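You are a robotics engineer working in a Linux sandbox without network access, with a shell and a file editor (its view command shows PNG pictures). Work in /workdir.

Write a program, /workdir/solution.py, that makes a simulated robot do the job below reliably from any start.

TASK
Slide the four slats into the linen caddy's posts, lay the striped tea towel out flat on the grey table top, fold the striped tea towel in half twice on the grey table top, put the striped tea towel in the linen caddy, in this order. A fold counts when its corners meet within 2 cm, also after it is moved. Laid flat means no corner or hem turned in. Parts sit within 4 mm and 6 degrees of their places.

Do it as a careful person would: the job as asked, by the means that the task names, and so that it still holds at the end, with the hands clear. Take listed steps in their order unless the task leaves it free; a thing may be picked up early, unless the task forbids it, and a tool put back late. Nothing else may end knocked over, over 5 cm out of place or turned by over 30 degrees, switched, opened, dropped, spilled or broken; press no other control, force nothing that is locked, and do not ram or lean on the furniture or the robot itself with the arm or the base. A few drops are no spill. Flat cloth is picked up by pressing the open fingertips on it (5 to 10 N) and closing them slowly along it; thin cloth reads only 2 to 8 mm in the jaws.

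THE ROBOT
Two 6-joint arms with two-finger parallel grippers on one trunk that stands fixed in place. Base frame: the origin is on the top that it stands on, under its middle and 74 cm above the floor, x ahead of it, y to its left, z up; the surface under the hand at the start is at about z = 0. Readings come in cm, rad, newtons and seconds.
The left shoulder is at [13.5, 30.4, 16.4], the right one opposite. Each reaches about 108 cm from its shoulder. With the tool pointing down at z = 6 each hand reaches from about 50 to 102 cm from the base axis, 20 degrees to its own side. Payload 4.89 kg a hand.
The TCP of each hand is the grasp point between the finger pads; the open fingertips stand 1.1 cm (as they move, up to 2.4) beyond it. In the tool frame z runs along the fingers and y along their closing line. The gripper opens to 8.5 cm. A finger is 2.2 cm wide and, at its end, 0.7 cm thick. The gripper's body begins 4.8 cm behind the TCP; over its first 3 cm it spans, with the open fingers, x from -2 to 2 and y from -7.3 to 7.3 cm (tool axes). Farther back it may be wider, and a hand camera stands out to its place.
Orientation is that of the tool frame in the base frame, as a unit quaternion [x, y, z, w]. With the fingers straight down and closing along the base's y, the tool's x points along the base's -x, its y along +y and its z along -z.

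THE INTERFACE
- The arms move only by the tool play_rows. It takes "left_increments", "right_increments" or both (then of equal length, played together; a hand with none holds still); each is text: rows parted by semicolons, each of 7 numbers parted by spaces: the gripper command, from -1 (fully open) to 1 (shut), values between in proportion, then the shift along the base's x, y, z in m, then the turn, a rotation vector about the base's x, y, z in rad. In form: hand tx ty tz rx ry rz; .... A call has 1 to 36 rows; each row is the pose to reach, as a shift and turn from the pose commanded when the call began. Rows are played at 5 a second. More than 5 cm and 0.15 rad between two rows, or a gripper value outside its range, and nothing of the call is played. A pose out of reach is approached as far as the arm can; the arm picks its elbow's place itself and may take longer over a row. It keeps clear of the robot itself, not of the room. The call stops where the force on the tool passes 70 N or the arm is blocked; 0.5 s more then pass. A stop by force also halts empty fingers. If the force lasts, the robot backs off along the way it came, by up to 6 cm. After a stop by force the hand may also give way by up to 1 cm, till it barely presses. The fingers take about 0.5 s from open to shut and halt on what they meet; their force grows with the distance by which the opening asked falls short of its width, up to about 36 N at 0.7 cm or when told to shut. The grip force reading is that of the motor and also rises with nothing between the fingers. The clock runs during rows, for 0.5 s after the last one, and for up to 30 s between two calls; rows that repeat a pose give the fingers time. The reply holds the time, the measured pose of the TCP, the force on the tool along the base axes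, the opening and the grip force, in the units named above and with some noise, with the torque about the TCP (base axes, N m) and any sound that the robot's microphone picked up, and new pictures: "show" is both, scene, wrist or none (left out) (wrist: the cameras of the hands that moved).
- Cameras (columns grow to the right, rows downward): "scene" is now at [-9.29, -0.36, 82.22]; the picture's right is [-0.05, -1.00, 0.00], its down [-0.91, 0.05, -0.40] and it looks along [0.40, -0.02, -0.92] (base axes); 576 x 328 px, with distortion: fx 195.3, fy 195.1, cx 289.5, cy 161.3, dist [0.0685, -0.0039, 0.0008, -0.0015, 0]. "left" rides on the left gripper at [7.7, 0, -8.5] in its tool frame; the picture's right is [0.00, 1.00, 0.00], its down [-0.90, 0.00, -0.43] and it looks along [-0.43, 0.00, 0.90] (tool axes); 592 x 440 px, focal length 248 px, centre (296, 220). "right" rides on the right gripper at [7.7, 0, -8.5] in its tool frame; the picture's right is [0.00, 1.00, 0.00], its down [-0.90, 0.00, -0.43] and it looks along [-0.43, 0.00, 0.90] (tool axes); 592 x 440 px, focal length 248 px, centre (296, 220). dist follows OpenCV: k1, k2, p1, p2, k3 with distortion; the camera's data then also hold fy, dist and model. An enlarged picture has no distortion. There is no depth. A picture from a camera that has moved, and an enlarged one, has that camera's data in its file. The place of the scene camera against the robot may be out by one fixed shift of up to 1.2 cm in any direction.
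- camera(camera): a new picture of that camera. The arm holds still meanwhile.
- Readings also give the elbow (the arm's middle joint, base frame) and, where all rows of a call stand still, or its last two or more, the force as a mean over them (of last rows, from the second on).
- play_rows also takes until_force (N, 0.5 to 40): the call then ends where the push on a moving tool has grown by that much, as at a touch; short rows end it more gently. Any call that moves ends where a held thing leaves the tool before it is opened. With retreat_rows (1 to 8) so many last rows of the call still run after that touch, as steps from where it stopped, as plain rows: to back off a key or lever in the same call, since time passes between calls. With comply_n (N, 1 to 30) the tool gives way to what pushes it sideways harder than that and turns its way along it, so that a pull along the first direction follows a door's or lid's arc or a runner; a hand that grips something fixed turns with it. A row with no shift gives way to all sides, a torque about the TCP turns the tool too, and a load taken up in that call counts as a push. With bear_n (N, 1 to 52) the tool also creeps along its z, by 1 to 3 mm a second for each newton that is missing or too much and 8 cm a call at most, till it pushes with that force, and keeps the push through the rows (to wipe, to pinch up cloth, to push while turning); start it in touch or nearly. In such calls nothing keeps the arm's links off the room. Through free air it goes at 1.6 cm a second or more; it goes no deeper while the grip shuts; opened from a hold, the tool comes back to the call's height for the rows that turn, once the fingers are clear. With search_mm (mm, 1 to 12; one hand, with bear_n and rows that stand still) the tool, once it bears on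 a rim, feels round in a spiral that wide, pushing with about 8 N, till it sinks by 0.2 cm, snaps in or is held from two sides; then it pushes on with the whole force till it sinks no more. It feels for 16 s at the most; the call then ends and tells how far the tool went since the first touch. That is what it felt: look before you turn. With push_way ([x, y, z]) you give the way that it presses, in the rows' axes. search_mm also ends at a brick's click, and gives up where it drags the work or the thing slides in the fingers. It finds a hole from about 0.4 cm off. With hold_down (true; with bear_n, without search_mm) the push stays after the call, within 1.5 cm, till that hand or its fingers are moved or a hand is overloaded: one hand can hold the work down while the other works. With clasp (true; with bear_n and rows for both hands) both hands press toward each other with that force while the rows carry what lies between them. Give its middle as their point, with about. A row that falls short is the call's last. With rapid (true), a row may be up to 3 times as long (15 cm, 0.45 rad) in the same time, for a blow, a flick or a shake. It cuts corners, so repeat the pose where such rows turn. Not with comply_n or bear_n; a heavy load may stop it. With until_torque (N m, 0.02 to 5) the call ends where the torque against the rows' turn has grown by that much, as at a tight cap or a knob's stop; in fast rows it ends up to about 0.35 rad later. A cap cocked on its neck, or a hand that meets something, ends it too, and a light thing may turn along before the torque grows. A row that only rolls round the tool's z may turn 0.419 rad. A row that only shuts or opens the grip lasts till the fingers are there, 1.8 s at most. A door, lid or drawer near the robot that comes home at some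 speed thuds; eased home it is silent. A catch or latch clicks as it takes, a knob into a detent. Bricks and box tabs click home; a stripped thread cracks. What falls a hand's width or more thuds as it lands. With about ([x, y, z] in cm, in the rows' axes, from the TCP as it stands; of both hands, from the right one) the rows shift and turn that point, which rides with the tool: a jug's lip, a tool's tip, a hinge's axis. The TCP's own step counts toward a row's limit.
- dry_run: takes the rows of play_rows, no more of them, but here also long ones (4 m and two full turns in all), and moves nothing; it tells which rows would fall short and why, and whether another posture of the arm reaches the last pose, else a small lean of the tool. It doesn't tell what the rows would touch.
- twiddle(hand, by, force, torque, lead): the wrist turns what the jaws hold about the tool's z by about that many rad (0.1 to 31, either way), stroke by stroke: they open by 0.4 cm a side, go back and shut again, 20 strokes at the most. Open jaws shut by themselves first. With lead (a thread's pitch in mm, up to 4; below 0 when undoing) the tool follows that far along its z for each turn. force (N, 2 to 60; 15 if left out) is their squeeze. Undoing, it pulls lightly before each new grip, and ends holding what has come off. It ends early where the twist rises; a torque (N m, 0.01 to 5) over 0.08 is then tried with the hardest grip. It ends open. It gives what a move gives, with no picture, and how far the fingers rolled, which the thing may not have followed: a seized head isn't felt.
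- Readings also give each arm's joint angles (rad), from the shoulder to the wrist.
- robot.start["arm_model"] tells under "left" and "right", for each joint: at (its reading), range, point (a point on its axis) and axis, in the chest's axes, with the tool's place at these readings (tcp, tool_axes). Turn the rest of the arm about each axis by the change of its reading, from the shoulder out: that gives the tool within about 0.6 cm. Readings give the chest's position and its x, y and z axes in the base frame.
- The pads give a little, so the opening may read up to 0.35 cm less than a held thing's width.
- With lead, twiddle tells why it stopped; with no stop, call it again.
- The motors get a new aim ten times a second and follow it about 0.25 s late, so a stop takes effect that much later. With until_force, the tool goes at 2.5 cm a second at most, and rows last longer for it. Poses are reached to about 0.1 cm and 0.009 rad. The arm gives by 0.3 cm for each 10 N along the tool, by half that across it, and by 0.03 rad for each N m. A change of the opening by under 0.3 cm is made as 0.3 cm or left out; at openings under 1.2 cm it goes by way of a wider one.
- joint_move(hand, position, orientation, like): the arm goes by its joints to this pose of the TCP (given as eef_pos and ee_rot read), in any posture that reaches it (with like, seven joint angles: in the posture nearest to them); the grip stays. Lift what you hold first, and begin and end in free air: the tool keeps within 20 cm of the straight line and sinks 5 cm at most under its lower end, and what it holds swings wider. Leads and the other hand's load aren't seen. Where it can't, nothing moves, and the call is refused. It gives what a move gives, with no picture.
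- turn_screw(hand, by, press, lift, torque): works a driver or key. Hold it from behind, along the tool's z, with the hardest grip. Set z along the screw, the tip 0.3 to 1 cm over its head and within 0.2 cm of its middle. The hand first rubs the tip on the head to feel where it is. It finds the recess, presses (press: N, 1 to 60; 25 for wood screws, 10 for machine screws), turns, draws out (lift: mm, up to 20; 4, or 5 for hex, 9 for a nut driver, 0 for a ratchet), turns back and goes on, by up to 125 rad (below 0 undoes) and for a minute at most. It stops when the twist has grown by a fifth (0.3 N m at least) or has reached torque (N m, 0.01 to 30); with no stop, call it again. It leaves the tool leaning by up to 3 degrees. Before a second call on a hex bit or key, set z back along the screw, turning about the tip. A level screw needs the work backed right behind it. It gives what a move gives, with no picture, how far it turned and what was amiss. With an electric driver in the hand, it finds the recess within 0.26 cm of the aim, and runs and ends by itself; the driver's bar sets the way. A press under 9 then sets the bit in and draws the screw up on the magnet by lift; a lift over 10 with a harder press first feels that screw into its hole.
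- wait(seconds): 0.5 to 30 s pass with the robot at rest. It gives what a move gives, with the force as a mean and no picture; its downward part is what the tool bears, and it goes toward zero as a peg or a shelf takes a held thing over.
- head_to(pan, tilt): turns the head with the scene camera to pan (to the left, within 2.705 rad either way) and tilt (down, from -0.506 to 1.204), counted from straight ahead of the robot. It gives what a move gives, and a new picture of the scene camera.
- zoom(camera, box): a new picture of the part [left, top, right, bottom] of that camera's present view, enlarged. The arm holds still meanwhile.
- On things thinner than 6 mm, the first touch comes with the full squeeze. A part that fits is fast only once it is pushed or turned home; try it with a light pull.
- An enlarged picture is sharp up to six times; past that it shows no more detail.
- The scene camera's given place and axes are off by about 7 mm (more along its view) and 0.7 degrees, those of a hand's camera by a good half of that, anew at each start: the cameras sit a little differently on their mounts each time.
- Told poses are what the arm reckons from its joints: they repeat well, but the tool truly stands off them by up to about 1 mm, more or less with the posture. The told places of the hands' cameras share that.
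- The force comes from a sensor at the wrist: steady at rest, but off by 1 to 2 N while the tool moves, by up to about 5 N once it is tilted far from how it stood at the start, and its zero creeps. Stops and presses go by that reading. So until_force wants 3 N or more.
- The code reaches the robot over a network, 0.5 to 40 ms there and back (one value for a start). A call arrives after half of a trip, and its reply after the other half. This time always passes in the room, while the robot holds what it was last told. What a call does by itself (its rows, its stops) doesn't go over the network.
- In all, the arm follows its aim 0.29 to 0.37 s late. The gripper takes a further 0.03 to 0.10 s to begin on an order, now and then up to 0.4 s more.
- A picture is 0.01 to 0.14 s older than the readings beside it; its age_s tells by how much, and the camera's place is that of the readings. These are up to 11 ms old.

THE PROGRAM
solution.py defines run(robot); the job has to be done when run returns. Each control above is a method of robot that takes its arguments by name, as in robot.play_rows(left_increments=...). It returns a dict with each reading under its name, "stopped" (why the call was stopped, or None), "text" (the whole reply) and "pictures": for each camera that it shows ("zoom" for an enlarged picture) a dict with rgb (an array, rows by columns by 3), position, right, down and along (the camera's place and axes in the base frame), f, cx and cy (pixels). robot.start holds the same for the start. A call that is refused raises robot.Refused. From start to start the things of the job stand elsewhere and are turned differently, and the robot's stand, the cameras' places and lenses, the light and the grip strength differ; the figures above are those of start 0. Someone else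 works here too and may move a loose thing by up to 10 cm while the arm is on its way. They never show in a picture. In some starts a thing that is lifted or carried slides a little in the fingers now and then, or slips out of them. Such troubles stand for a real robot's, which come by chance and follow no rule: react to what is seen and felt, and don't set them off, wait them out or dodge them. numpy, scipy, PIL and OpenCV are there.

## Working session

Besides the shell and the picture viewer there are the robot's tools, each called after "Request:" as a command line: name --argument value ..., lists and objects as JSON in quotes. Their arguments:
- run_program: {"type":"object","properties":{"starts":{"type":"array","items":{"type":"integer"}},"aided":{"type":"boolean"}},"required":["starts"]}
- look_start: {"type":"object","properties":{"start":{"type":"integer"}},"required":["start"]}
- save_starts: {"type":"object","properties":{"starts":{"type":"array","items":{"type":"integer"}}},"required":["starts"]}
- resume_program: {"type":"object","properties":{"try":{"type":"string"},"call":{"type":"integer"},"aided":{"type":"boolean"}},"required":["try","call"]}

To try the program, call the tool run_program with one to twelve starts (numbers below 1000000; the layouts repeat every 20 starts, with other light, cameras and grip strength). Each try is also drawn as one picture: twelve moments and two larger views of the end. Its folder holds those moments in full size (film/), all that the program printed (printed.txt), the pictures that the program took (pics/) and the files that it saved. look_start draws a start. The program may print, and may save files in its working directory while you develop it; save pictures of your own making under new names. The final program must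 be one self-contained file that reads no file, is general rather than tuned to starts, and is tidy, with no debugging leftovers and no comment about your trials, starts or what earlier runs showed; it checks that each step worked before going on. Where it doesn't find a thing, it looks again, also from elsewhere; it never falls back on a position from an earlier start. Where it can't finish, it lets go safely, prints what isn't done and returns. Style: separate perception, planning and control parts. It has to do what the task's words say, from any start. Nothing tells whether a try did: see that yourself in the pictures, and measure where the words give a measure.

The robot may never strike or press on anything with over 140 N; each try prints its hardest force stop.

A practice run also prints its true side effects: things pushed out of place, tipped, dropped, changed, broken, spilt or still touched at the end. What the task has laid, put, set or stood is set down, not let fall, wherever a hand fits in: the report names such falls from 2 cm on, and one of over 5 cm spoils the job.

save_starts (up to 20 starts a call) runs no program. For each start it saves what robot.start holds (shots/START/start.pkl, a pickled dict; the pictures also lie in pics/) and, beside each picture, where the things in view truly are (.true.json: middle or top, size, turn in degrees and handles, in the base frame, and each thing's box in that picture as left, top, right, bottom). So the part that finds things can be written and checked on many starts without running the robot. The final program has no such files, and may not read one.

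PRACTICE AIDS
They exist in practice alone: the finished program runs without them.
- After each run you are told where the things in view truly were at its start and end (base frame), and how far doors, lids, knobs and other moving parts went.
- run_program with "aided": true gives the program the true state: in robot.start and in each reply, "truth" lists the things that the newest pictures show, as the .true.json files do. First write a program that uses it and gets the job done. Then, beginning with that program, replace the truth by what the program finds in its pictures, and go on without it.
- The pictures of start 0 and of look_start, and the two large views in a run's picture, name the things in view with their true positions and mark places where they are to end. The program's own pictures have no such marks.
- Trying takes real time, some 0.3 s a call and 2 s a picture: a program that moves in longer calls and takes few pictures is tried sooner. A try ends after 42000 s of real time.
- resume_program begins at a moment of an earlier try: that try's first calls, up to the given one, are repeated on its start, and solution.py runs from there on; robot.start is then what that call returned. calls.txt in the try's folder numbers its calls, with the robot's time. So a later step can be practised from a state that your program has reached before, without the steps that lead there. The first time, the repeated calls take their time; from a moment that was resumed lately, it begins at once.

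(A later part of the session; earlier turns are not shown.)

```bash
cd /workdir; ls src dev | head -100; wc -l src/*.py; cat src/40_cloth.py
```

```text
dev:
base0.py
base10.py
base11.py
base12.py
base6.py
base7.py
base8.py
base9.py
common.py
e.py
e1.py
e2.py
e3.py
e4.py
e5.py
e6.py
e7.py
e8.py
ed.py
harness.py
lg.sh
lib.py
looks.py
lp.sh
mont.py
peeks.py
rep.py
seq.py
sh.sh
slatlog.py
smoke.py
smoke6.py
smoke7.py
smoke8.py
t1.py
t10.py
t11.py
t12.py
t13.py
t14.py
t15.py
t16.py
t17.py
t18.py
t19.py
t2.py
t20.py
t21.py
t22.py
t23.py
t24.py
t25.py
t26.py
t27.py
t28.py
t29.py
t3.py
t30.py
t31.py
t32.py
t33.py
t34.py
t35.py
t36.py
t37.py
t38.py
t39.py
t4.py
t40.py
t41.py
t42.py
t43.py
t44.py
t45.py
t46.py
t47.py
t5.py
t6.py
t7.py
t8.py
t9.py
x1.py
x2.py
x3.py
x4.py
x5.py
x6.py
x7.py
x8.py
y1.py
y10.py
y2.py
y3.py
y4.py
y5.py
y6.py
y7.py
y8.py
y9.py
   55 src/00_head.py
  107 src/10_geometry.py
   63 src/20_view.py
  306 src/30_rigid.py
  233 src/40_cloth.py
   92 src/50_poses.py
   82 src/52_slat_plans.py
  227 src/54_towel_plans.py
  155 src/60_control.py
  157 src/70_survey.py
  195 src/72_slats.py
  356 src/74_towel.py
   21 src/90_run.py
 2049 total


# ======================================================================================
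# Perception: the table and the towel
# ======================================================================================

TOWEL_MAP = Grid((16.0, -84.0), (82.0, 45.0), 0.15)
OUTLINE_STEP = 0.25
CLOTH_TOP = 0.25
NEAR_LEFT, FAR_LEFT, FAR_RIGHT, NEAR_RIGHT = range(4)
FAR, NEAR = 1, 3
QUARTERS = np.array([[-1, 1], [1, 1], [1, -1], [-1, -1]])


@dataclass(frozen=True)
class Room:
    """The free part of the table: its far edge, its right edge and the caddy on its left."""
    far: float
    right: float
    caddy: Body

    @property
    def left(self):
        return float(self.caddy.corners()[:, 1].min())


def find_room(view, caddy):
    """The table's grey ends ahead of the camera and to its right; the floor beyond is warmer, or washed out."""
    rgb, seen = view.from_above(TOWEL_MAP, 0.0)
    tone = tones_against_table(rgb, seen)
    grey = seen & (tone[..., WARMTH] < 0.11) & (tone[..., LIGHTNESS] > -1.0) & (rgb[..., 0] < 243)
    row, column = TOWEL_MAP.cells(view.camera.place).astype(int)
    band = int(18.0 / TOWEL_MAP.cell)
    rows = np.flatnonzero(ndimage.median_filter(grey[:, column - band:column + band].mean(axis=1), 15) > 0.5)
    columns = np.flatnonzero(ndimage.median_filter(grey[max(row - band, 0):row + band].mean(axis=0), 15) > 0.5)
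    return Room(*TOWEL_MAP.places([rows[-1] + 0.5, columns[0] - 0.5]), caddy) if len(rows) and len(columns) else None


def disc(radius):
    size = 2 * int(round(radius / TOWEL_MAP.cell)) + 1
    return cv2.getStructuringElement(cv2.MORPH_ELLIPSE, (size, size))


def grown(mask, radius):
    change = cv2.dilate if radius > 0 else cv2.erode
    return change(mask.astype(np.uint8), disc(abs(radius))).astype(bool)


def parts_touching(mask, seeds):
    labels = ndimage.label(mask)[0]
    return mask & np.isin(labels, labels[seeds])


def hidden_by(points, view, z):
    """The cells at this height that lie behind the hull of these points."""
    eye = view.camera.place
    shadow = eye + (points - eye) * (eye[2] - z) / (eye[2] - points[:, 2:])
    cells = cv2.convexHull(np.round(TOWEL_MAP.cells(shadow)[:, ::-1]).astype(np.int32))
    return cv2.fillConvexPoly(np.zeros(TOWEL_MAP.shape, np.uint8), cells, 1).astype(bool)


def towel_cells(rgb, clear):
    """The cells of the towel and of its stripes. Shadows and sheen are soft, the towel's edge is sharp."""
    tone = tones_against_table(rgb, clear)
    stripes = clear & (tone[..., WARMTH] > 0.45) & (tone[..., LIGHTNESS] > -0.9)
    if stripes.sum() * TOWEL_MAP.cell ** 2 < 1.0:
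        return None
    red = np.log(cv2.GaussianBlur(rgb[..., 0], (0, 0), 0.8) + 12.0)
    white = np.percentile(red[grown(stripes, 1.0) & clear], 80)
    grey = np.median(np.r_[red[clear & (red < white - 0.25)], white - 0.25])
    slope = np.hypot(*np.gradient(red)) / TOWEL_MAP.cell
    sheen = (tone[..., WARMTH] < 0.02) & (red < white - 0.035)
    plain = grown(clear & (slope < 0.2) & (sheen | (red < (grey + white) / 2)), -0.45) & ~grown(stripes, 2.0)
    warm = clear & (tone[..., WARMTH] > 0.13) & grown(stripes, 3.2) & ~grown(stripes, 0.45) | stripes
    markers = np.zeros(TOWEL_MAP.shape, np.int32)
    markers[parts_touching(plain, grown(~clear, 1.0))] = 1
    markers[warm | (clear & ~sheen & (red > white - 0.15 * (white - grey)))] = 2
    levels = np.where(clear, np.clip(120 * (red - white) + 230, 30, 255), 0).astype(np.uint8)
    basin = clear & (cv2.watershed(np.dstack([levels] * 3), markers) != 1)
    nearest = ndimage.distance_transform_edt(grown(basin | ~clear, 0.45), return_distances=False, return_indices=True)
    beside = red[tuple(nearest)]
    cells = grown(grown(basin & (red > beside + np.clip((white - beside) / 2, 0.03, 0.15)) | warm, 0.3), -0.3)
    return ndimage.binary_fill_holes(cells), stripes


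@dataclass(frozen=True)
class Corner:
    """A point of the outline, with the ways from it along the hem and along the short edge.

    The score tells how well the stripes and the angle there suit a true corner of the towel, the
    freedom how much bare table lies beside its two edges.
    """
    place: np.ndarray
    hem: np.ndarray
    edge: np.ndarray
    score: float
    freedom: float

    @property
    def is_true(self):
        return self.score > 0.7

    @property
    def inward(self):
        return unit(self.hem + self.edge)

    @property
    def handedness(self):
        """1 if the towel lies to the left of the hem, else -1."""
        return float(np.sign(left_of(self.hem) @ self.edge))


class Towel:
    """The towel as it lies: its cells on the map, its outline and the corners of that."""

    def __init__(self, cells, stripes):
        self.cells, self.stripes = cells, stripes
        self.area = cells.sum() * TOWEL_MAP.cell ** 2
        contour = max(cv2.findContours(cells.astype(np.uint8), cv2.RETR_EXTERNAL, cv2.CHAIN_APPROX_NONE)[0], key=len)
        points = ndimage.gaussian_filter1d(TOWEL_MAP.places(contour[:, 0, ::-1]), 1.0, axis=0, mode="wrap")
        run = np.r_[0.0, np.cumsum(np.linalg.norm(np.diff(points, axis=0), axis=1))]
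        self.outline = np.column_stack([np.interp(np.arange(0, run[-1], OUTLINE_STEP), run, part) for part in points.T])
        angle = wrap(np.radians(cv2.minAreaRect(self.outline.astype(np.float32))[2]), np.pi / 2)
        self.axes = np.array([direction(angle), left_of(direction(angle))])
        self.corners = [self.corner_at(index) for index in self.bends()]

    @staticmethod
    def among(cells, stripes):
        """The patch of these cells that has most of the stripes, if it is large enough."""
        labels, count = ndimage.label(cells)
        patch = cells & (labels == np.argmax(ndimage.sum_labels(cells & grown(stripes, 4.0), labels, range(count + 1))))
        return Towel(patch, stripes) if patch.sum() * TOWEL_MAP.cell ** 2 > 20.0 else None

    @staticmethod
    def on_table(view, room):
        """The towel on the free part of the table, if it is there."""
        rgb, seen = view.from_above(TOWEL_MAP, CLOTH_TOP)
        x, y, _ = np.moveaxis(TOWEL_MAP.points(0.0), -1, 0)
        free = (x < room.far) & (y > room.right) & ~hidden_by(room.caddy.corners(), view, CLOTH_TOP)
        found = towel_cells(rgb, ndimage.binary_erosion(seen & free & (y < room.caddy.pose.place[1]), disc(0.45)))
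        return found and Towel.among(*found)

    @staticmethod
    def in_caddy(view, caddy):
        """What shows of the towel against the caddy's wooden floor, if anything does."""
        rgb, seen = view.from_above(TOWEL_MAP, CADDY_FLOOR + CLOTH_TOP)
        warmth = tones_against_table(rgb, seen)[..., WARMTH]
        inside = caddy.pose.outward(block((0.0, 0.0), POST_PLACE - 0.7, 0.0) + CADDY_FLOOR * UP)
        white = grown(hidden_by(inside, view, CADDY_FLOOR + CLOTH_TOP) & (warmth < 0.3), -0.3)
        cells = ndimage.binary_fill_holes(grown(grown(white, 3.0), -2.7))
        return Towel.among(cells, cells & (warmth > 0.45))

    def bends(self):
        """Where the outline turns sharply outward."""
        span = int(2.0 / OUTLINE_STEP)
        before = unit(self.outline - np.roll(self.outline, span, axis=0))
        after = unit(np.roll(self.outline, -span, axis=0) - self.outline)
        turn = np.arctan2(before[:, 0] * after[:, 1] - before[:, 1] * after[:, 0], (before * after).sum(axis=1))
        turn *= np.sign(turn.sum())
        return np.flatnonzero((turn > 0.55) & (turn == ndimage.maximum_filter1d(turn, 2 * span + 1, mode="wrap")))

    def corner_at(self, index):
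        place = self.outline[index]
        steps = np.arange(int(0.5 / OUTLINE_STEP), int(3.5 / OUTLINE_STEP))
        arms = [self.outline.take(index + side * steps, axis=0, mode="wrap") for side in (-1, 1)]
        ways = [unit(arm[len(arm) // 2:].mean(axis=0) - arm[:len(arm) // 2].mean(axis=0)) for arm in arms]
        crookedness = sum(np.std(arm @ left_of(way)) for arm, way in zip(arms, ways))
        shape = np.clip(1.1 - (ways[0] @ ways[1]) ** 2 - crookedness, 0.0, 1.1)
        beside = [place + run * way - other for way, other in (ways, ways[::-1]) for run in np.arange(0.0, 8.0, 0.25)]
        freedom = 1.0 - TOWEL_MAP.sample(self.cells, beside).mean()
        return max((Corner(place, hem, edge, shape * self.stripe_match(place, hem, edge), freedom)
                    for hem, edge in (ways, ways[::-1])), key=lambda corner: corner.score)

    def stripe_match(self, place, hem, edge):
        """The share of lines across the hem on which a white band is followed by the wide stripe."""
        depths = np.arange(0.4, 4.6, 0.15)
        lines = place + np.arange(0.7, 4.0, 0.5)[:, None, None] * hem + depths[:, None] * edge
        orange = TOWEL_MAP.sample(self.stripes, lines) > 0.5
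        first = depths[orange.argmax(axis=1)]
        return float(np.mean((1.3 < first) & (first < 3.2) & (orange.sum(axis=1) >= 5)))

    def hem_shows(self, start, end):
        """Whether a stripe lies open beside most of this line."""
        across = np.arange(-4.5, 4.5, 0.3)[:, None] * left_of(unit(end - start))
        lines = np.linspace(start, end, 24)[3:-3, None] + across
        return (TOWEL_MAP.sample(self.stripes, lines) > 0.5).any(axis=1).mean() > 0.8

    def oblong(self):
        """The outline's outermost points: near left, far left, far right and near right."""
        return np.array([self.outline[np.argmax(self.outline @ way)] + 0.15 * way for way in unit(QUARTERS @ self.axes)])

    def squared(self, index):
        """The oblong's corner as it would lie if its tip weren't turned up."""
        across, along = QUARTERS[index][:, None] * self.axes
        near = self.outline[np.linalg.norm(self.outline - self.oblong()[index], axis=1) < 3.0]
        return Corner((near @ across).max() * across + (near @ along).max() * along, -along, -across, 1.0, 1.0)

    def hem(self, side):
        """The corners of the far or the near hem, one for each hand."""
        return dict(zip(HANDS, map(self.squared, (FAR_LEFT, FAR_RIGHT) if side == FAR else (NEAR_LEFT, NEAR_RIGHT))))

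    def size(self):
        """The lengths of the oblong's left, far, right and near side."""
        corners = self.oblong()
        return np.linalg.norm(np.roll(corners, -1, axis=0) - corners, axis=1)

    def unevenness(self):
        """How far the outline strays from the oblong's sides."""
        corners = self.oblong().astype(np.float32)
        return max(abs(cv2.pointPolygonTest(corners, tuple(point), True)) for point in self.outline)

    def misfit(self, short, long):
        """How far the oblong's sides are from these lengths."""
        return float(np.abs(self.size() - [short, long] * 2).max())

    def turned_in(self):
        """The oblong's corners at which no true corner shows."""
        return [index for index, place in enumerate(self.oblong())
                if not any(corner.is_true and distance(corner.place, place) < 1.0 for corner in self.corners)]

    def lies_open(self):
        return self.area > 0.85 * TOWEL_LONG * TOWEL_SHORT and self.misfit(TOWEL_SHORT, TOWEL_LONG) < 8.0

    def lies_flat(self):
        return (not self.turned_in() and self.misfit(TOWEL_SHORT, TOWEL_LONG) < 1.3
                and self.area > 0.96 * TOWEL_LONG * TOWEL_SHORT and self.unevenness() < 1.9)

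    def lies_folded(self, times):
        return self.misfit(TOWEL_SHORT / 2, TOWEL_LONG / times) < 2.2 and self.unevenness() < 2.5


def rim_height(views, corner):
    return 0.0
```

```bash
cd /workdir; cat src/74_towel.py
```

```text
# ======================================================================================
# The job: the towel
# ======================================================================================

TUNE = dict(aside=4.7, stow_aside=3.9, over=1.5, off=0.4, tip=0.0, wide=3.6, bank=0.6, early=0.0, inset=0.0, bend=1.15)


def peek(tag=''):
    pass


class ClothHands:
    """The ways in which the hands take hold of cloth, move it and let it go."""

    def __init__(self, arms):
        self.arms = arms

    def holds(self, hand):
        return self.arms.widths[hand] == 0.0 and 0.1 < self.arms.opening(hand) < 2.0

    def check(self, hands):
        if not all(map(self.holds, hands)):
            raise Setback("the towel is not in the fingers")

    def touch(self, hand):
        free = self.arms.force(hand)[2]
        for _ in range(3):
            self.arms.push(hand, -3.0 * UP, 4.0)
            if self.arms.force(hand)[2] > free + 0.9:
                return

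    def gather(self, hands, widths, anchor, press=0.2):
        """Press the open fingertips on the cloth through these openings; the finger on the anchor's side stays put."""
        arms = self.arms
        for hand in hands:
            self.touch(hand)
        shifts = [(tip_reach(width) - tip_reach(widths[0]) - press + 0.02 * (k % 2)) * UP + (widths[0] - width) / 2 * anchor
                  for k, width in enumerate(widths)]
        arms.follow({hand: [arms.aims[hand].shifted(shift) for shift in shifts] for hand in hands}, dict.fromkeys(hands, widths))
        arms.shift(hands, 2.0 * UP)

    def close(self, hands, width, anchor=0.0):
        """Take up the cloth between the open fingers; tells whether they hold it."""
        self.gather(hands, np.r_[np.arange(width, 2.6, -0.45), 2.1, 1.4, 0.0], anchor)
        return all(map(self.holds, hands))

    def pinch(self, poses, width=PINCH_OPENING, anchor=0.0, height=CLEAR_HEIGHT):
        self.arms.travel({hand: pose.shifted(1.5 * UP) for hand, pose in poses.items()}, height, width=width)
        return self.close(poses, width, anchor)

    def carry(self, *stances, step=2.5):
        self.arms.lead(*stances, step=step)
        self.check(stances[0].poses())

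    def pull(self):
        """The force with which the towel draws the two hands together."""
        return (self.arms.force(RIGHT)[1] - self.arms.force(LEFT)[1]) / 2

    def tighten(self, step):
        """Draw the hands apart until the cloth between them is taut; returns their span."""
        self.arms.rest()
        slack, rail = self.pull(), Rail.of(self.arms.aims)
        while self.pull() < slack + 1.3:
            if rail.span > np.hypot(TOWEL_LONG, TOWEL_SHORT):
                raise Setback("the towel doesn't come taut between the hands")
            rail = replace(rail, span=rail.span + step)
            self.carry(rail)
        return rail.span

    def shake(self, hands):
        swings = 4.8 * np.sin(np.arange(1, 13) * np.pi / 2)
        self.arms.follow({hand: [self.arms.aims[hand].shifted([swing, 0.0, 0.0]) for swing in swings] for hand in hands})
        self.arms.rest(1.5)
        self.check(hands)

    def stroke_off(self, width, length, height):
        """Open both hands, and stroke the cloth that was in them flat toward the robot."""
        self.arms.grip(HANDS, width)
        low = replace(Rail.of(self.arms.aims), z=height + tip_reach(width) - FINGERTIP)
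        self.arms.lead(low, replace(low, x=low.x - length), replace(low, x=low.x - length, z=4.0), step=1.5)

    def slide(self, start, goal):
        """Draw the cloth over the table under the right hand's open fingertips."""
        arms = self.arms
        arms.travel({RIGHT: start.shifted(1.5 * UP)}, width=SLIDING_OPENING)
        self.touch(RIGHT)
        goal = goal.shifted((arms.aims[RIGHT].place[2] - goal.place[2]) * UP)
        stopped = arms.follow(straight_paths(arms.aims, {RIGHT: goal}, 2.0), bear_n=4.0)
        arms.aims[RIGHT] = arms.pose(RIGHT)
        if stopped:
            raise Setback(stopped)

    def scoop(self, x, edge):
        """Take what stands out over the table's right edge by its faces, lifting it from below."""
        arms, holds = self.arms, scoop_holds(x, edge)
        arms.travel(Hold(x, edge - 8.0, 11.0, 0.75).poses(), width=SCOOP_OPENINGS[0])
        try:
            arms.lead(replace(holds[0], y=edge - 4.0), holds[0], step=3.5)
            peek('scoop')
            arms.follow({RIGHT: [hold.poses()[RIGHT] for hold in holds]}, {RIGHT: SCOOP_OPENINGS})
            arms.grip([RIGHT], 0.0)
            self.check([RIGHT])
        except Setback:
            self.leave_edge(holds[-1])
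            raise
        peek('gripped')
        return holds[-1]

    def leave_edge(self, hold):
        self.arms.grip([RIGHT], SCOOP_OPENINGS[0])
        self.arms.lead(replace(hold, y=hold.y - 5.0), Hold(hold.x, hold.y - 7.5, 11.0, 0.75), step=3.5)

    def bend_up(self, x, edge):
        """Bend up the corners of a hem that lies at this x and stands out over the table's right edge."""
        bent, eased_off = bending_holds(self.scoop(x - 0.8, edge))
        try:
            self.arms.lead(bent, eased_off, step=3.0)
        finally:
            self.leave_edge(eased_off)
        peek('bent')

    def smooth(self, corner, inward, yaw, height):
        """Stroke the right hand's closed fingertips out toward a corner, and press it down."""
        start, end = (tip_pose(corner + inside * inward, height, yaw) for inside in (5.0, 1.0))
        self.arms.travel({RIGHT: start}, width=0.5)
        self.arms.move({RIGHT: end}, step=1.5)
        self.touch(RIGHT)
        self.arms.move({RIGHT: raised(self.arms.aims[RIGHT], CLEAR_HEIGHT)})


class TowelFolder:
    """Spreads the towel, folds it twice and lays it in the caddy."""

    def __init__(self, arms, cameras, watch):
        self.arms, self.cameras, self.watch = arms, cameras, watch
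        self.hands = ClothHands(arms)
        self.room = None
        self.turnovers = self.failures = 0
        self.last_attempt = False
        self.flaws = []

    def put_away(self, attempts=4):
        """Do it all, from the start again where a step fails; returns what is amiss after the last attempt."""
        turns = iter(range(attempts - 1, -1, -1))

        def attempt():
            self.last_attempt = next(turns) == 0
            strip = self.checked(self.fold_lengthwise(self.spread()), 1, "after the first fold")
            pack = self.checked(self.fold_across(strip), 2, "after the second fold")
            return self.checked(self.stow(pack), 2, "in the caddy")

        keep_trying(attempt, self.let_go, attempts, "the towel can't be folded and stowed")
        return self.flaws

    def checked(self, towel, folds, where):
        if towel is None:
            raise Setback(f"the towel is not to be seen {where}")
        if not towel.lies_folded(folds):
            flaw = f"the towel's corners don't meet {where}"
            if not self.last_attempt:
                raise Setback(flaw)
            self.flaws.append(flaw)
        return towel

    def glance(self, hand):
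        """The towel as this hand sees it on the table; the other hand stays put if it holds the towel."""
        caddy = self.watch.caddy
        x = min(self.room.far - 27.0, 43.0) if self.room else caddy.pose.place[0] - 5.0
        y = caddy.pose.place[1]
        pose = viewpoint([x, y - (41.0 if hand == RIGHT else 19.0), 0.0], 0.0, 0.13, 54.0)
        idle = {other: OUT_OF_THE_WAY[other] for other in HANDS if not self.hands.holds(other)}
        self.arms.travel(idle | {hand: pose}, width=FULL_OPENING)
        self.arms.rest()
        view = self.cameras.look(hand, block((47.0, y - 46.0), (30.0, 42.0), 0.0))
        self.room = replace(self.room, caddy=caddy) if self.room else find_room(view, caddy)
        return self.room and Towel.on_table(view, self.room)

    def look(self, hands=(RIGHT, LEFT)):
        towel = next(filter(None, map(self.glance, hands)), None)
        if towel is None:
            raise Setback("the towel is not to be seen")
        return towel

    def look_into_caddy(self):
        return Towel.in_caddy(self.watch.measure(), self.watch.caddy)

    def fetch(self):
        """The towel on the table; if it is in the caddy, it is taken out first."""
        towel = self.glance(RIGHT)
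        if towel is None:
            stowed = self.look_into_caddy()
            if stowed:
                self.take_out(stowed)
        return towel or self.look()

    def spread(self):
        return keep_trying(self.flatten, self.let_go, 16, "the towel doesn't come to lie flat")

    def flatten(self):
        """Bring the towel one step nearer to lying flat; returns it once it does, with its corners ready to be taken."""
        towel = self.fetch()
        flat = towel.lies_flat() and can_fold(towel, self.room)
        if flat and self.corners_stand(towel.hem(NEAR)):
            return towel
        ends = None if self.failures or self.turnovers >= 3 else hem_ends(towel, self.room)
        self.turnovers = self.turnovers + 1 if ends and not flat else 0
        self.failures += 1
        if ends:
            self.take_hem(ends)
        else:
            self.take_up(towel, self.failures - 1)
        self.lay_out()
        self.failures = 0
        return None

    def corners_stand(self, hem):
        """Whether the rim stands up a little at both of these corners, so that the jaws will get it by its faces."""
        rail, views = replace(hem_rail(hem, PINCH_ASIDE, 0.5), z=5.0), {hand: [] for hand in HANDS}
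        for ahead in (9.0, 0.0):
            self.arms.travel(replace(rail, x=rail.x + ahead).poses(), height=7.0, width=PINCH_OPENING)
            self.arms.rest()
            for hand in HANDS:
                views[hand].append(self.cameras.look(hand, block(hem[hand].place + 2.5 * hem[hand].inward, (4.5, 4.5), 2.0)))
        return all(rim_height(views[hand], hem[hand]) > 0.85 for hand in HANDS)

    def take_hem(self, ends):
        self.hands.pinch({hand: corner_pinch(hand, ends[hand]) for hand in HANDS}, TUNE['wide'])
        for hand in HANDS:
            if not self.hands.holds(hand):
                self.take_corner(hand, ends[hand])

    def take_corner(self, hand, corner):
        if not (self.hands.pinch({hand: corner_pinch(hand, corner)}, TUNE['wide'])
                or self.hands.pinch({hand: corner_pinch(hand, corner, 1.2)}, CREASE_OPENING)):
            raise Setback("the fingers don't get hold of the towel")

    def take_up(self, towel, rank):
        """Draw the towel out by one corner, the best one or one of lower rank, so that the other hand finds a second."""
        choices = first_holds(towel, self.room)
        if not choices:
            raise Setback("the towel is out of reach")
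        holder, corner = choices[rank % len(choices)]
        self.watch.stand_back()
        self.take_corner(holder, corner)
        self.trail(holder)
        corner = second_hold(self.look([OTHER[holder]]), self.room, OTHER[holder], self.arms.aims[holder].place)
        if corner is None:
            raise Setback("no second corner is within reach")
        self.take_corner(OTHER[holder], corner)

    def trail(self, hand):
        """Let the towel hang from one hand and draw it out along the table."""
        arms, room = self.arms, self.room
        start, end = np.array([44.0, room.left - 6.0]), np.array([44.0, max(room.right + 4.0, room.left - 60.0)])
        while not within_reach(hand, at_height(end, 2 * CLEAR_HEIGHT)):
            end[1] += 1.0
        while reach_to_spare(hand, at_height(start, 58.0)) < 0.0 and start[0] > 25.0:
            start[0] -= 1.0
        arms.travel({OTHER[hand]: FAR_ASIDE[OTHER[hand]]})
        arms.move({hand: raised(arms.aims[hand], 22.0)}, {hand: tip_pose(start, 55.0, np.pi / 2)})
        self.hands.shake([hand])
        arms.move({hand: tip_pose(end, 0.6, np.pi / 2)}, step=3.5)

    def lay_out(self):
        """Stretch the towel between the hands and draw it over the far edge onto the table."""
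        arms, hands = self.arms, self.hands
        aloft = replace(hanging_rail(self.room, Rail.of(arms.aims).span - 1.0, 36.0), x=48.0, lean=0.0)
        arms.move({hand: raised(arms.aims[hand], 18.0) for hand in HANDS}, aloft.poses(), step=3.5)
        span = hands.tighten(0.8)
        hands.carry(replace(aloft, span=span - 0.8))
        hands.shake(HANDS)
        beyond = hanging_rail(self.room, span - 0.4, 31.0)
        hands.carry(beyond, step=3.0)
        arms.rest()
        hands.carry(replace(beyond, x=beyond.x - 2.0, z=18.0), spreading_rail(self.room, beyond.span))
        hands.stroke_off(PINCH_OPENING, 5.0, TUNE['off'])

    def fold_lengthwise(self, towel):
        """Take the near hem by its raised corners and lay it on the far one."""
        arms, hands, near = self.arms, self.hands, towel.hem(NEAR)
        hands.pinch(hem_rail(near, PINCH_ASIDE, 0.5).poses(), anchor=at_height(near[LEFT].edge), height=0.0)
        hands.check(HANDS)
        peek('pinched')
        *arch, laid = folding_rails(Rail.of(arms.aims), towel.hem(FAR))
        hands.carry(*arch, laid, step=2.0)
        arms.grip(HANDS, 1.6)
        arms.lead(replace(laid, x=laid.x + 4.0, lean=-0.15), replace(laid, x=laid.x + 4.0, z=6.0, lean=0.0), step=1.2)
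        return self.look()

    def fold_across(self, strip):
        """Slide the strip's right end over the table's edge, take it there and turn it over onto the left end."""
        arms, hands, edge = self.arms, self.hands, self.room.right
        overhang = 2.0 + np.clip(strip.size()[FAR] - TOWEL_LONG, 0.4, 1.4)
        hands.slide(*edge_slide(strip, FAR_RIGHT, 5.3, (strip.oblong()[FAR_LEFT][0], edge - overhang)))
        corners = self.look().oblong()
        if abs(corners[FAR_LEFT][1] - (edge - overhang + strip.size()[FAR])) > 2.0:
            raise Setback("the towel has not slid along with the fingers")
        hands.bend_up(corners[FAR_RIGHT][0], edge)
        hold = hands.scoop(corners[FAR_RIGHT][0] - TUNE['aside'], edge)
        depth = hold.y - (edge - overhang)
        laid = Hold(corners[FAR_LEFT][0] - TUNE['aside'], corners[FAR_LEFT][1] - depth - 0.1, 1.6, -1.05)
        hands.carry(*self.turnover(hold, laid), step=2.2)
        peek('laid')
        arms.lead(replace(laid, z=laid.z + 0.6), width=1.4)
        arms.lead(replace(laid, y=laid.y + depth + 2.0, z=laid.z + 0.6), step=1.0)
        arms.lead(replace(laid, y=laid.y + depth + 3.0, z=10.0, tilt=-0.5), step=4.0)
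        peek('free')
        hands.smooth(corners[FAR_LEFT], unit([-1.0, -1.0]), -np.pi / 4, 1.2)
        return self.look()

    def turnover(self, hold, laid):
        """The arch for the second fold, banked as much as the arm allows."""
        arches = [turnover_holds(hold, laid, part) for part in (1.0, 0.8, 0.6, 0.3)]
        return next((arch for arch in arches if self.arms.can_lead(*arch)), arches[-1])

    def stow(self, pack):
        """Turn the folded towel round, take its open end and draw it over the caddy's far wall onto the floor."""
        arms, hands, edge = self.arms, self.hands, self.room.right
        corner = (self.room.far - 26.0, edge - 2.8)
        hands.slide(*edge_slide(pack, FAR_LEFT, 7.0, corner))
        self.watch.measure()
        self.watch.stand_back()
        hold = hands.scoop(corner[0] + TUNE['stow_aside'], edge)
        hands.carry(Hold(hold.x, edge + 5.0, 10.0, 0.6), Hold(hold.x, edge + 14.0, 29.0))
        peek('hanging')
        caddy, across = self.watch.caddy, TOWEL_SHORT / 4 - TUNE['stow_aside']
        hands.carry(caddy_hold(caddy, 16.0, -across / 2, 29.0, 0.4), step=3.0)
        hands.carry(caddy_hold(caddy, 15.0, -across / 2, 16.0, 0.4), caddy_hold(caddy, 3.0, across / 2 + TUNE['over'], 8.0, 0.5), step=2.0)
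        peek('wall')
        hands.carry(caddy_hold(caddy, -4.0, across + TUNE['over'], 5.2, 0.5), caddy_hold(caddy, -8.0, across, 3.4, 0.4), step=1.8)
        peek('in')
        arms.grip([RIGHT], 1.8)
        arms.lead(caddy_hold(caddy, -10.0, across, 6.0, 0.4), caddy_hold(caddy, -10.0, across, 11.0), step=1.5)
        peek('free')
        spot = caddy_hold(caddy, -10.0, TOWEL_SHORT / 4, 0.0)
        hands.smooth(np.array([spot.x, spot.y]), direction(spot.yaw + np.pi / 4), spot.yaw, CADDY_FLOOR + 1.2)
        return self.look_into_caddy()

    def take_out(self, towel):
        """Lift the towel out of the caddy and draw it out along the table."""
        self.watch.stand_back()
        self.hands.pinch({RIGHT: floor_pinch(towel, self.watch.caddy)}, CREASE_OPENING)
        self.hands.check([RIGHT])
        self.trail(RIGHT)
        self.let_go()

    def let_go(self):
        """After a setback: lay down what is still held, and open both hands."""
        arms, holds = self.arms, self.hands.holds
        for hand in sorted(HANDS, key=lambda each: holds(each) * arms.opening(each)):
            if holds(hand) and not holds(OTHER[hand]) and arms.aims[hand].place[2] > FINGERTIP + 3.0:
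                self.trail(hand)
            arms.grip([hand], PINCH_OPENING)
            arms.travel({hand: OUT_OF_THE_WAY[hand]})
```

```bash
cd /workdir; cat src/54_towel_plans.py src/50_poses.py
```

```text
# ======================================================================================
# Planning: the towel
# ======================================================================================

PINCH_OPENING = 3.6
PINCH_DEPTH = 1.2
PINCH_ASIDE = 2.2
PINCH_RADIUS = 31.0
CREASE_OPENING = 4.6
HANDS_APART = 17.0
CADDY_BERTH = 4.0
SLIDING_OPENING = 7.5
SCOOP_TILT = 1.3
SCOOP_OPENINGS = (6.0, 4.8, 3.6, 2.4)


def tips_at(point, turn):
    """The pose, turned so from fingers down, that has the closed fingertips at this point."""
    return Pose(np.array(point, float), turn * FINGERS_DOWN).nudged([0.0, 0.0, -FINGERTIP, 0.0, 0.0, 0.0])


def tip_pose(place, height, yaw):
    """Fingers down, with their tips so high over this place."""
    return tips_at(at_height(place, height), spin(yaw))


@dataclass(frozen=True)
class Rail:
    """A stance of both hands: side by side round a point at their tips' height, with their cameras outside.

    The lean tells how far the fingers point ahead instead of down.
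    """
    x: float
    y: float
    z: float
    span: float
    turn: float = 0.0
    lean: float = 0.0

    @staticmethod
    def of(poses):
        left, right = (poses[hand].outward(FINGERTIP * UP) for hand in HANDS)
        lean = np.arcsin(poses[LEFT].turn.apply(UP)[0])
        return Rail(*(left + right) / 2, distance(left, right), wrap(heading(left - right) - np.pi / 2), lean)

    def poses(self):
        half = at_height(self.span / 2 * left_of(direction(self.turn)))
        return {hand: tips_at((self.x, self.y, self.z) + SIDE[hand] * half,
                              Rotation.from_euler("YZ", [-self.lean, self.turn - SIDE[hand] * np.pi / 2]))
                for hand in HANDS}

    def within_reach(self):
        wrist = self.poses()[LEFT].outward(-TOOL_LENGTH * UP)
        return reach_to_spare(LEFT, wrist - TOOL_LENGTH * UP) > 0.5


@dataclass(frozen=True)
class Hold:
    """A stance of the right hand: the place of its tips, and how far the fingers point left instead of down."""
    x: float
    y: float
    z: float
    tilt: float = 0.0
    yaw: float = 0.0
    bank: float = 0.0

    @staticmethod
    def of(poses):
        yaw, bank, tilt = (poses[RIGHT].turn * FINGERS_DOWN.inv()).as_euler("ZYX")
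        return Hold(*poses[RIGHT].outward(FINGERTIP * UP), tilt, yaw, bank)

    def poses(self):
        return {RIGHT: tips_at((self.x, self.y, self.z), Rotation.from_euler("ZYX", [self.yaw, self.bank, self.tilt]))}


def blend(first, last, part):
    return type(first)(*(1 - part) * np.array(astuple(first)) + part * np.array(astuple(last)))


def stance_paths(stances, step):
    """Paths from stance to stance, going at most so many cm in a row."""
    stages = []
    for first, last in zip(stances, stances[1:]):
        rough = [blend(first, last, part).poses() for part in np.linspace(0.0, 1.0, 7)]
        stride = max(max(distance(a[hand].place, b[hand].place), 32 * (a[hand].turn * b[hand].turn.inv()).magnitude())
                     for a, b in zip(rough, rough[1:]) for hand in a)
        stages += [blend(first, last, part).poses() for part in eased(6 * stride / step)]
    return {hand: [stage[hand] for stage in stages] for hand in stages[0]}


def corner_pinch(hand, corner, deeper=0.0):
    """A true corner is taken by its hem, with the outer fingertip down on the table; any other from both sides."""
    place, yaw, lean = corner.place + 2.0 * corner.inward, heading(corner.inward), np.zeros(2)
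    if corner.is_true:
        across = corner.handedness * left_of(corner.hem)
        place, yaw = corner.place + PINCH_ASIDE * corner.hem + (TUNE['wide'] / 2 - 0.6) * across, heading(corner.hem)
        lean = TUNE['tip'] * left_of(-across)
    twist = wrist_angle(hand, place, yaw)
    yaw += np.clip(twist, 0.1 - WRIST_RANGE, WRIST_RANGE - 0.1) - twist
    return tips_at(at_height(place + deeper * corner.inward), Rotation.from_rotvec(at_height(lean)) * spin(yaw))


def is_free(hand, pose, width, room):
    """Whether the fingers can be set down on the table in this pose."""
    fingers = pose.outward(finger_skin(width))
    return (distance(pose.place[:2], ARM_BASE[hand]) > PINCH_RADIUS - 1.0 and within_reach(hand, pose.place + 8.0 * UP)
            and pose.place[0] < room.far - 0.5 and pose.place[1] > room.right + 0.5
            and min(wall.gap(fingers) for wall in [room.caddy, *slots(room.caddy)]) > 0.2)


def can_pinch(hand, corner, room):
    return is_free(hand, corner_pinch(hand, corner), CREASE_OPENING, room)


def hem_rail(hem, aside, depth):
    """The stance over a hem's corners, so far from its ends and so far inside it."""
    left, right = (hem[hand].place + aside * hem[hand].hem + depth * hem[hand].edge for hand in HANDS)
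    return Rail(*(left + right) / 2, 0.0, distance(left, right), heading(left - right) - np.pi / 2)


def can_fold(towel, room):
    return all(can_pinch(hand, corner, room) for side in (FAR, NEAR) for hand, corner in towel.hem(side).items())


def leads_to(corner, place):
    """Whether this is a true corner whose hem may well end at that place."""
    way = place[:2] - corner.place
    return corner.is_true and corner.hem @ unit(way) > 0.8 and -8.0 < np.linalg.norm(way) - TOWEL_LONG < 1.5


def hem_ends(towel, room):
    """The two ends of a hem, one for each hand. By its far hem the towel is turned over, which bares tucked corners."""
    pairs = [{LEFT: left, RIGHT: right} for left, right in itertools.permutations(towel.corners, 2)
             if left.place[1] > right.place[1] and (leads_to(left, right.place) or leads_to(right, left.place))
             and towel.hem_shows(left.place, right.place)
             and can_pinch(LEFT, left, room) and can_pinch(RIGHT, right, room)]
    clear = [pair for pair in pairs if pair[LEFT].is_true and pair[RIGHT].is_true and not towel.lies_open()]
    return max(clear or pairs, key=lambda pair: pair[LEFT].place[0], default=None)


def first_holds(towel, room):
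    """The hands and corners by which the towel can be taken up, best first. An open towel has its sides swapped."""
    swap = towel.lies_open()
    choices = [(hand, corner) for hand in HANDS for corner in towel.corners if can_pinch(hand, corner, room)]
    return sorted(choices, reverse=True, key=lambda choice: (
        choice[0] == RIGHT, choice[1].score + choice[1].freedom + swap * choice[1].place[1] / TOWEL_LONG))


def second_hold(towel, room, hand, held):
    """The corner for the free hand: the other end of the held hem, or else the farthest one."""
    choices = [corner for corner in towel.corners
               if SIDE[hand] * (corner.place[1] - held[1]) > HANDS_APART and can_pinch(hand, corner, room)]
    return max(choices, default=None,
               key=lambda corner: (leads_to(corner, held), distance(corner.place, held[:2]) + 8.0 * corner.is_true))


def hanging_rail(room, span, height):
    """Where the towel hangs free beyond the table's far edge; the hands lean out as far as that needs."""
    rail = Rail(room.far + 3.0, room.left - CADDY_BERTH - max(span + 2 * PINCH_ASIDE, TOWEL_LONG) / 2, height, span)
    while rail.lean < 0.55 and not rail.within_reach():
        rail = replace(rail, lean=rail.lean + 0.05)
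    return rail


def spreading_rail(room, span):
    """Where the held hem is laid, so that the towel lies on the table and the right hand can pinch it again."""
    rail = replace(hanging_rail(room, span, 0.5), x=room.far - TOWEL_SHORT + 0.3, lean=0.0)
    if span > TOWEL_LONG:
        rail = replace(rail, x=min(rail.x + 4.0, 37.0))
    while (distance(rail.poses()[RIGHT].place[:2], ARM_BASE[RIGHT]) < PINCH_RADIUS + 2.8
           and rail.y - span / 2 > room.right + 5.0 and rail.y + span / 2 > -23.0):
        rail = replace(rail, y=rail.y - 0.5)
    return rail


def folding_rails(held, far_hem):
    """The arch on which the near hem is laid on the far one; fingers that lean back leave its corners flat."""
    laid = replace(hem_rail(far_hem, PINCH_ASIDE, 2.15), z=1.6, span=held.span, lean=-0.25)
    return [replace(blend(held, laid, part), z=height) for part, height in ((0.2, 7.0), (0.5, 11.5), (0.8, 8.0))] + [laid]


def edge_slide(towel, corner, inside, goal):
    """The poses between which two fingertips, so far inside one end, slide the towel until that end points
    to the right and has this corner at the goal."""
    corners = towel.oblong()
    ends = 0.42 * corners[[NEAR_RIGHT, NEAR_LEFT]] + 0.58 * corners[[FAR_RIGHT, FAR_LEFT]]
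    along = unit(ends[1] - ends[0])
    side = 1.0 if corner == FAR_RIGHT else -1.0
    start = tip_pose(ends[int(side < 0)] + side * inside * along, 0.0, heading(along))
    turned = tip_pose(start.place, 0.0, side * np.pi / 2)
    return start, turned.shifted(at_height(goal) - turned.outward(start.inward(at_height(corners[corner]))))


def scoop_holds(x, edge):
    """The stances in which the closing lower fingertip rises close beside the table's right edge."""
    return [Hold(x, edge - 0.35 + 0.7 * part, 0.3 - 0.55 * part, SCOOP_TILT)
            for part in np.linspace(1.0, 0.0, len(SCOOP_OPENINGS))]


def bending_holds(hold):
    """The stances in which the held hem band is bent up well, and then about as far as it stays by itself."""
    return [replace(hold, x=hold.x - 1.55 * (1 - np.cos(angle)), z=hold.z + 1.55 * np.sin(angle), bank=-angle)
            for angle in (TUNE['bend'], TUNE['bend'] - 0.8)]


def turnover_holds(hold, laid, banking):
    """The arch over which the strip's end is turned; banking on the way down keeps its free side from flopping over."""
    bank, early, inset = -banking * TUNE['bank'], TUNE['early'], TUNE['inset']
    arch = [(0.2, 0.0, 10.0, 0.6, 0.0), (0.5, 0.3 * inset, 18.5, 0.0, early * bank), (0.7, 0.6 * inset, 15.0, -0.9, (1 + early) * bank / 2),
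            (0.85, inset, 11.0, -1.25, bank), (0.96, 0.8 * inset, 6.0, -1.15, 0.0)]
    return [Hold(hold.x + part * (laid.x - hold.x) - nearer, hold.y + part * (laid.y - hold.y), height, tilt, 0.0, bank)
            for part, nearer, height, tilt, bank in arch] + [laid]


def caddy_hold(caddy, along, across, height, tilt=0.0):
    """A stance over the caddy in which the fingers lean toward its far wall."""
    yaw = wrap(caddy.pose.yaw, np.pi)
    return Hold(*caddy.pose.place + spin(yaw).apply([along, across, height]), tilt, yaw - np.pi / 2)


def floor_pinch(towel, caddy):
    """A pinch on a towel in the caddy, as far from its outline as the walls allow."""
    place = TOWEL_MAP.places(ndimage.maximum_position(ndimage.distance_transform_edt(towel.cells)))
    place = caddy.pose.outward(np.clip(caddy.pose.inward(at_height(place)), -7.5, 7.5))
    return tip_pose(place, CADDY_FLOOR + 1.0, wrap(caddy.pose.yaw, np.pi) + np.pi / 2)


# ======================================================================================
# Planning: poses and paths of the hands
# ======================================================================================

def hand_pose(place, yaw, pitch=0.0):
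    """Fingers down, the camera looking toward yaw; a positive pitch makes it look more steeply."""
    return Pose(np.array(place, float), spin(yaw) * Rotation.from_rotvec([0.0, pitch, 0.0]) * FINGERS_DOWN)


def viewpoint(target, yaw, pitch, stand_off):
    """The pose from which a hand's camera sees the target beside the fingers."""
    turn = hand_pose(target, yaw, pitch).turn
    return Pose(target - turn.apply(stand_off * CLEAR_SIGHT + CAMERA_PLACE), turn)


def tip_reach(width):
    """How far the fingertips stand beyond the TCP at this opening."""
    return FINGERTIP - 0.0243 * max(width - 1.07, 0.0) ** 2


def finger_skin(width):
    """Points on the fingers, in the tool frame; they get thicker toward the gripper's body."""
    heights = np.linspace(0.0, 7.0, 15)
    thickness = np.interp(heights, [2.0, 3.7, 5.0], [0.8, 1.5, 3.1])
    return np.array([[x * FINGER_HALF_WIDTH, side * (width / 2 + part * thick), tip_reach(width) - height]
                     for height, thick in zip(heights, thickness)
                     for x, side, part in itertools.product((-1, 0, 1), (-1, 1), np.linspace(0, 1, 6))])


def arm_heading(hand, place):
    offset = np.asarray(place)[:2] - ARM_BASE[hand]
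    return heading(offset) + SIDE[hand] * np.arcsin(min(WRIST_OFFSET / np.linalg.norm(offset), 1.0))


def wrist_angle(hand, place, yaw):
    return wrap(yaw - arm_heading(hand, place))


def easier_yaw(hand, place, yaw):
    """Of the two yaws with the same closing line, the one that twists the wrist less."""
    return yaw if abs(wrist_angle(hand, place, yaw)) <= np.pi / 2 else wrap(yaw + np.pi)


def reach_to_spare(hand, place):
    """How much farther out a hand could go at this height, with its fingers down."""
    stretched = np.sqrt(max(ARM_LENGTH ** 2 - (place[2] + 7.0) ** 2, 0.0)) + 10.0
    return np.hypot(stretched, WRIST_OFFSET) - distance(place[:2], ARM_BASE[hand])


def within_reach(hand, place):
    return distance(place[:2], ARM_BASE[hand]) > LEAST_REACH and reach_to_spare(hand, place) > 1.5


def yaw_and_lean(hand, pose):
    """A hand's turn as a yaw inside the wrist's range and a lean."""
    turn = pose.turn * FINGERS_DOWN.inv()
    yaw = 2 * np.arctan2(*turn.as_quat()[2:])
    yaw = arm_heading(hand, pose.place) + wrist_angle(hand, pose.place, yaw)
    return np.r_[yaw, (spin(-yaw) * turn).as_rotvec()]


def eased(rows):
    """Fractions of a way that speed up and slow down, and never step farther than 1 / rows."""
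    ramp = np.array([0.2, 0.5, 0.8] if rows > 3 else [0.5] if rows > 1 else [])
    steps = np.r_[ramp, np.ones(max(int(np.ceil(rows - 2 * ramp.sum())), 1)), ramp[::-1]]
    return np.cumsum(steps) / steps.sum()


def straight_paths(starts, goals, step):
    """Paths on which the hands arrive together, going at most so many cm in a row."""
    turns = {hand: (yaw_and_lean(hand, starts[hand]), yaw_and_lean(hand, goals[hand])) for hand in goals}
    rows = max(max(distance(starts[hand].place, goals[hand].place), 32 * distance(*turns[hand])) for hand in goals)
    paths = {hand: [] for hand in goals}
    for part, (hand, (first, last)) in itertools.product(eased(rows / step), turns.items()):
        yaw, *lean = first + part * (last - first)
        place = starts[hand].place + part * (goals[hand].place - starts[hand].place)
        paths[hand].append(Pose(place, spin(yaw) * Rotation.from_rotvec(lean) * FINGERS_DOWN))
    return paths


def paths_through(starts, stages, step):
    paths = {hand: [] for hand in stages[0]}
    for before, stage in zip([starts, *stages], stages):
        for hand, path in straight_paths(before, stage, step).items():
            paths[hand] += path
    return paths


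def raised(pose, height):
    return pose.shifted(max(height - pose.place[2], 0.0) * UP)
```

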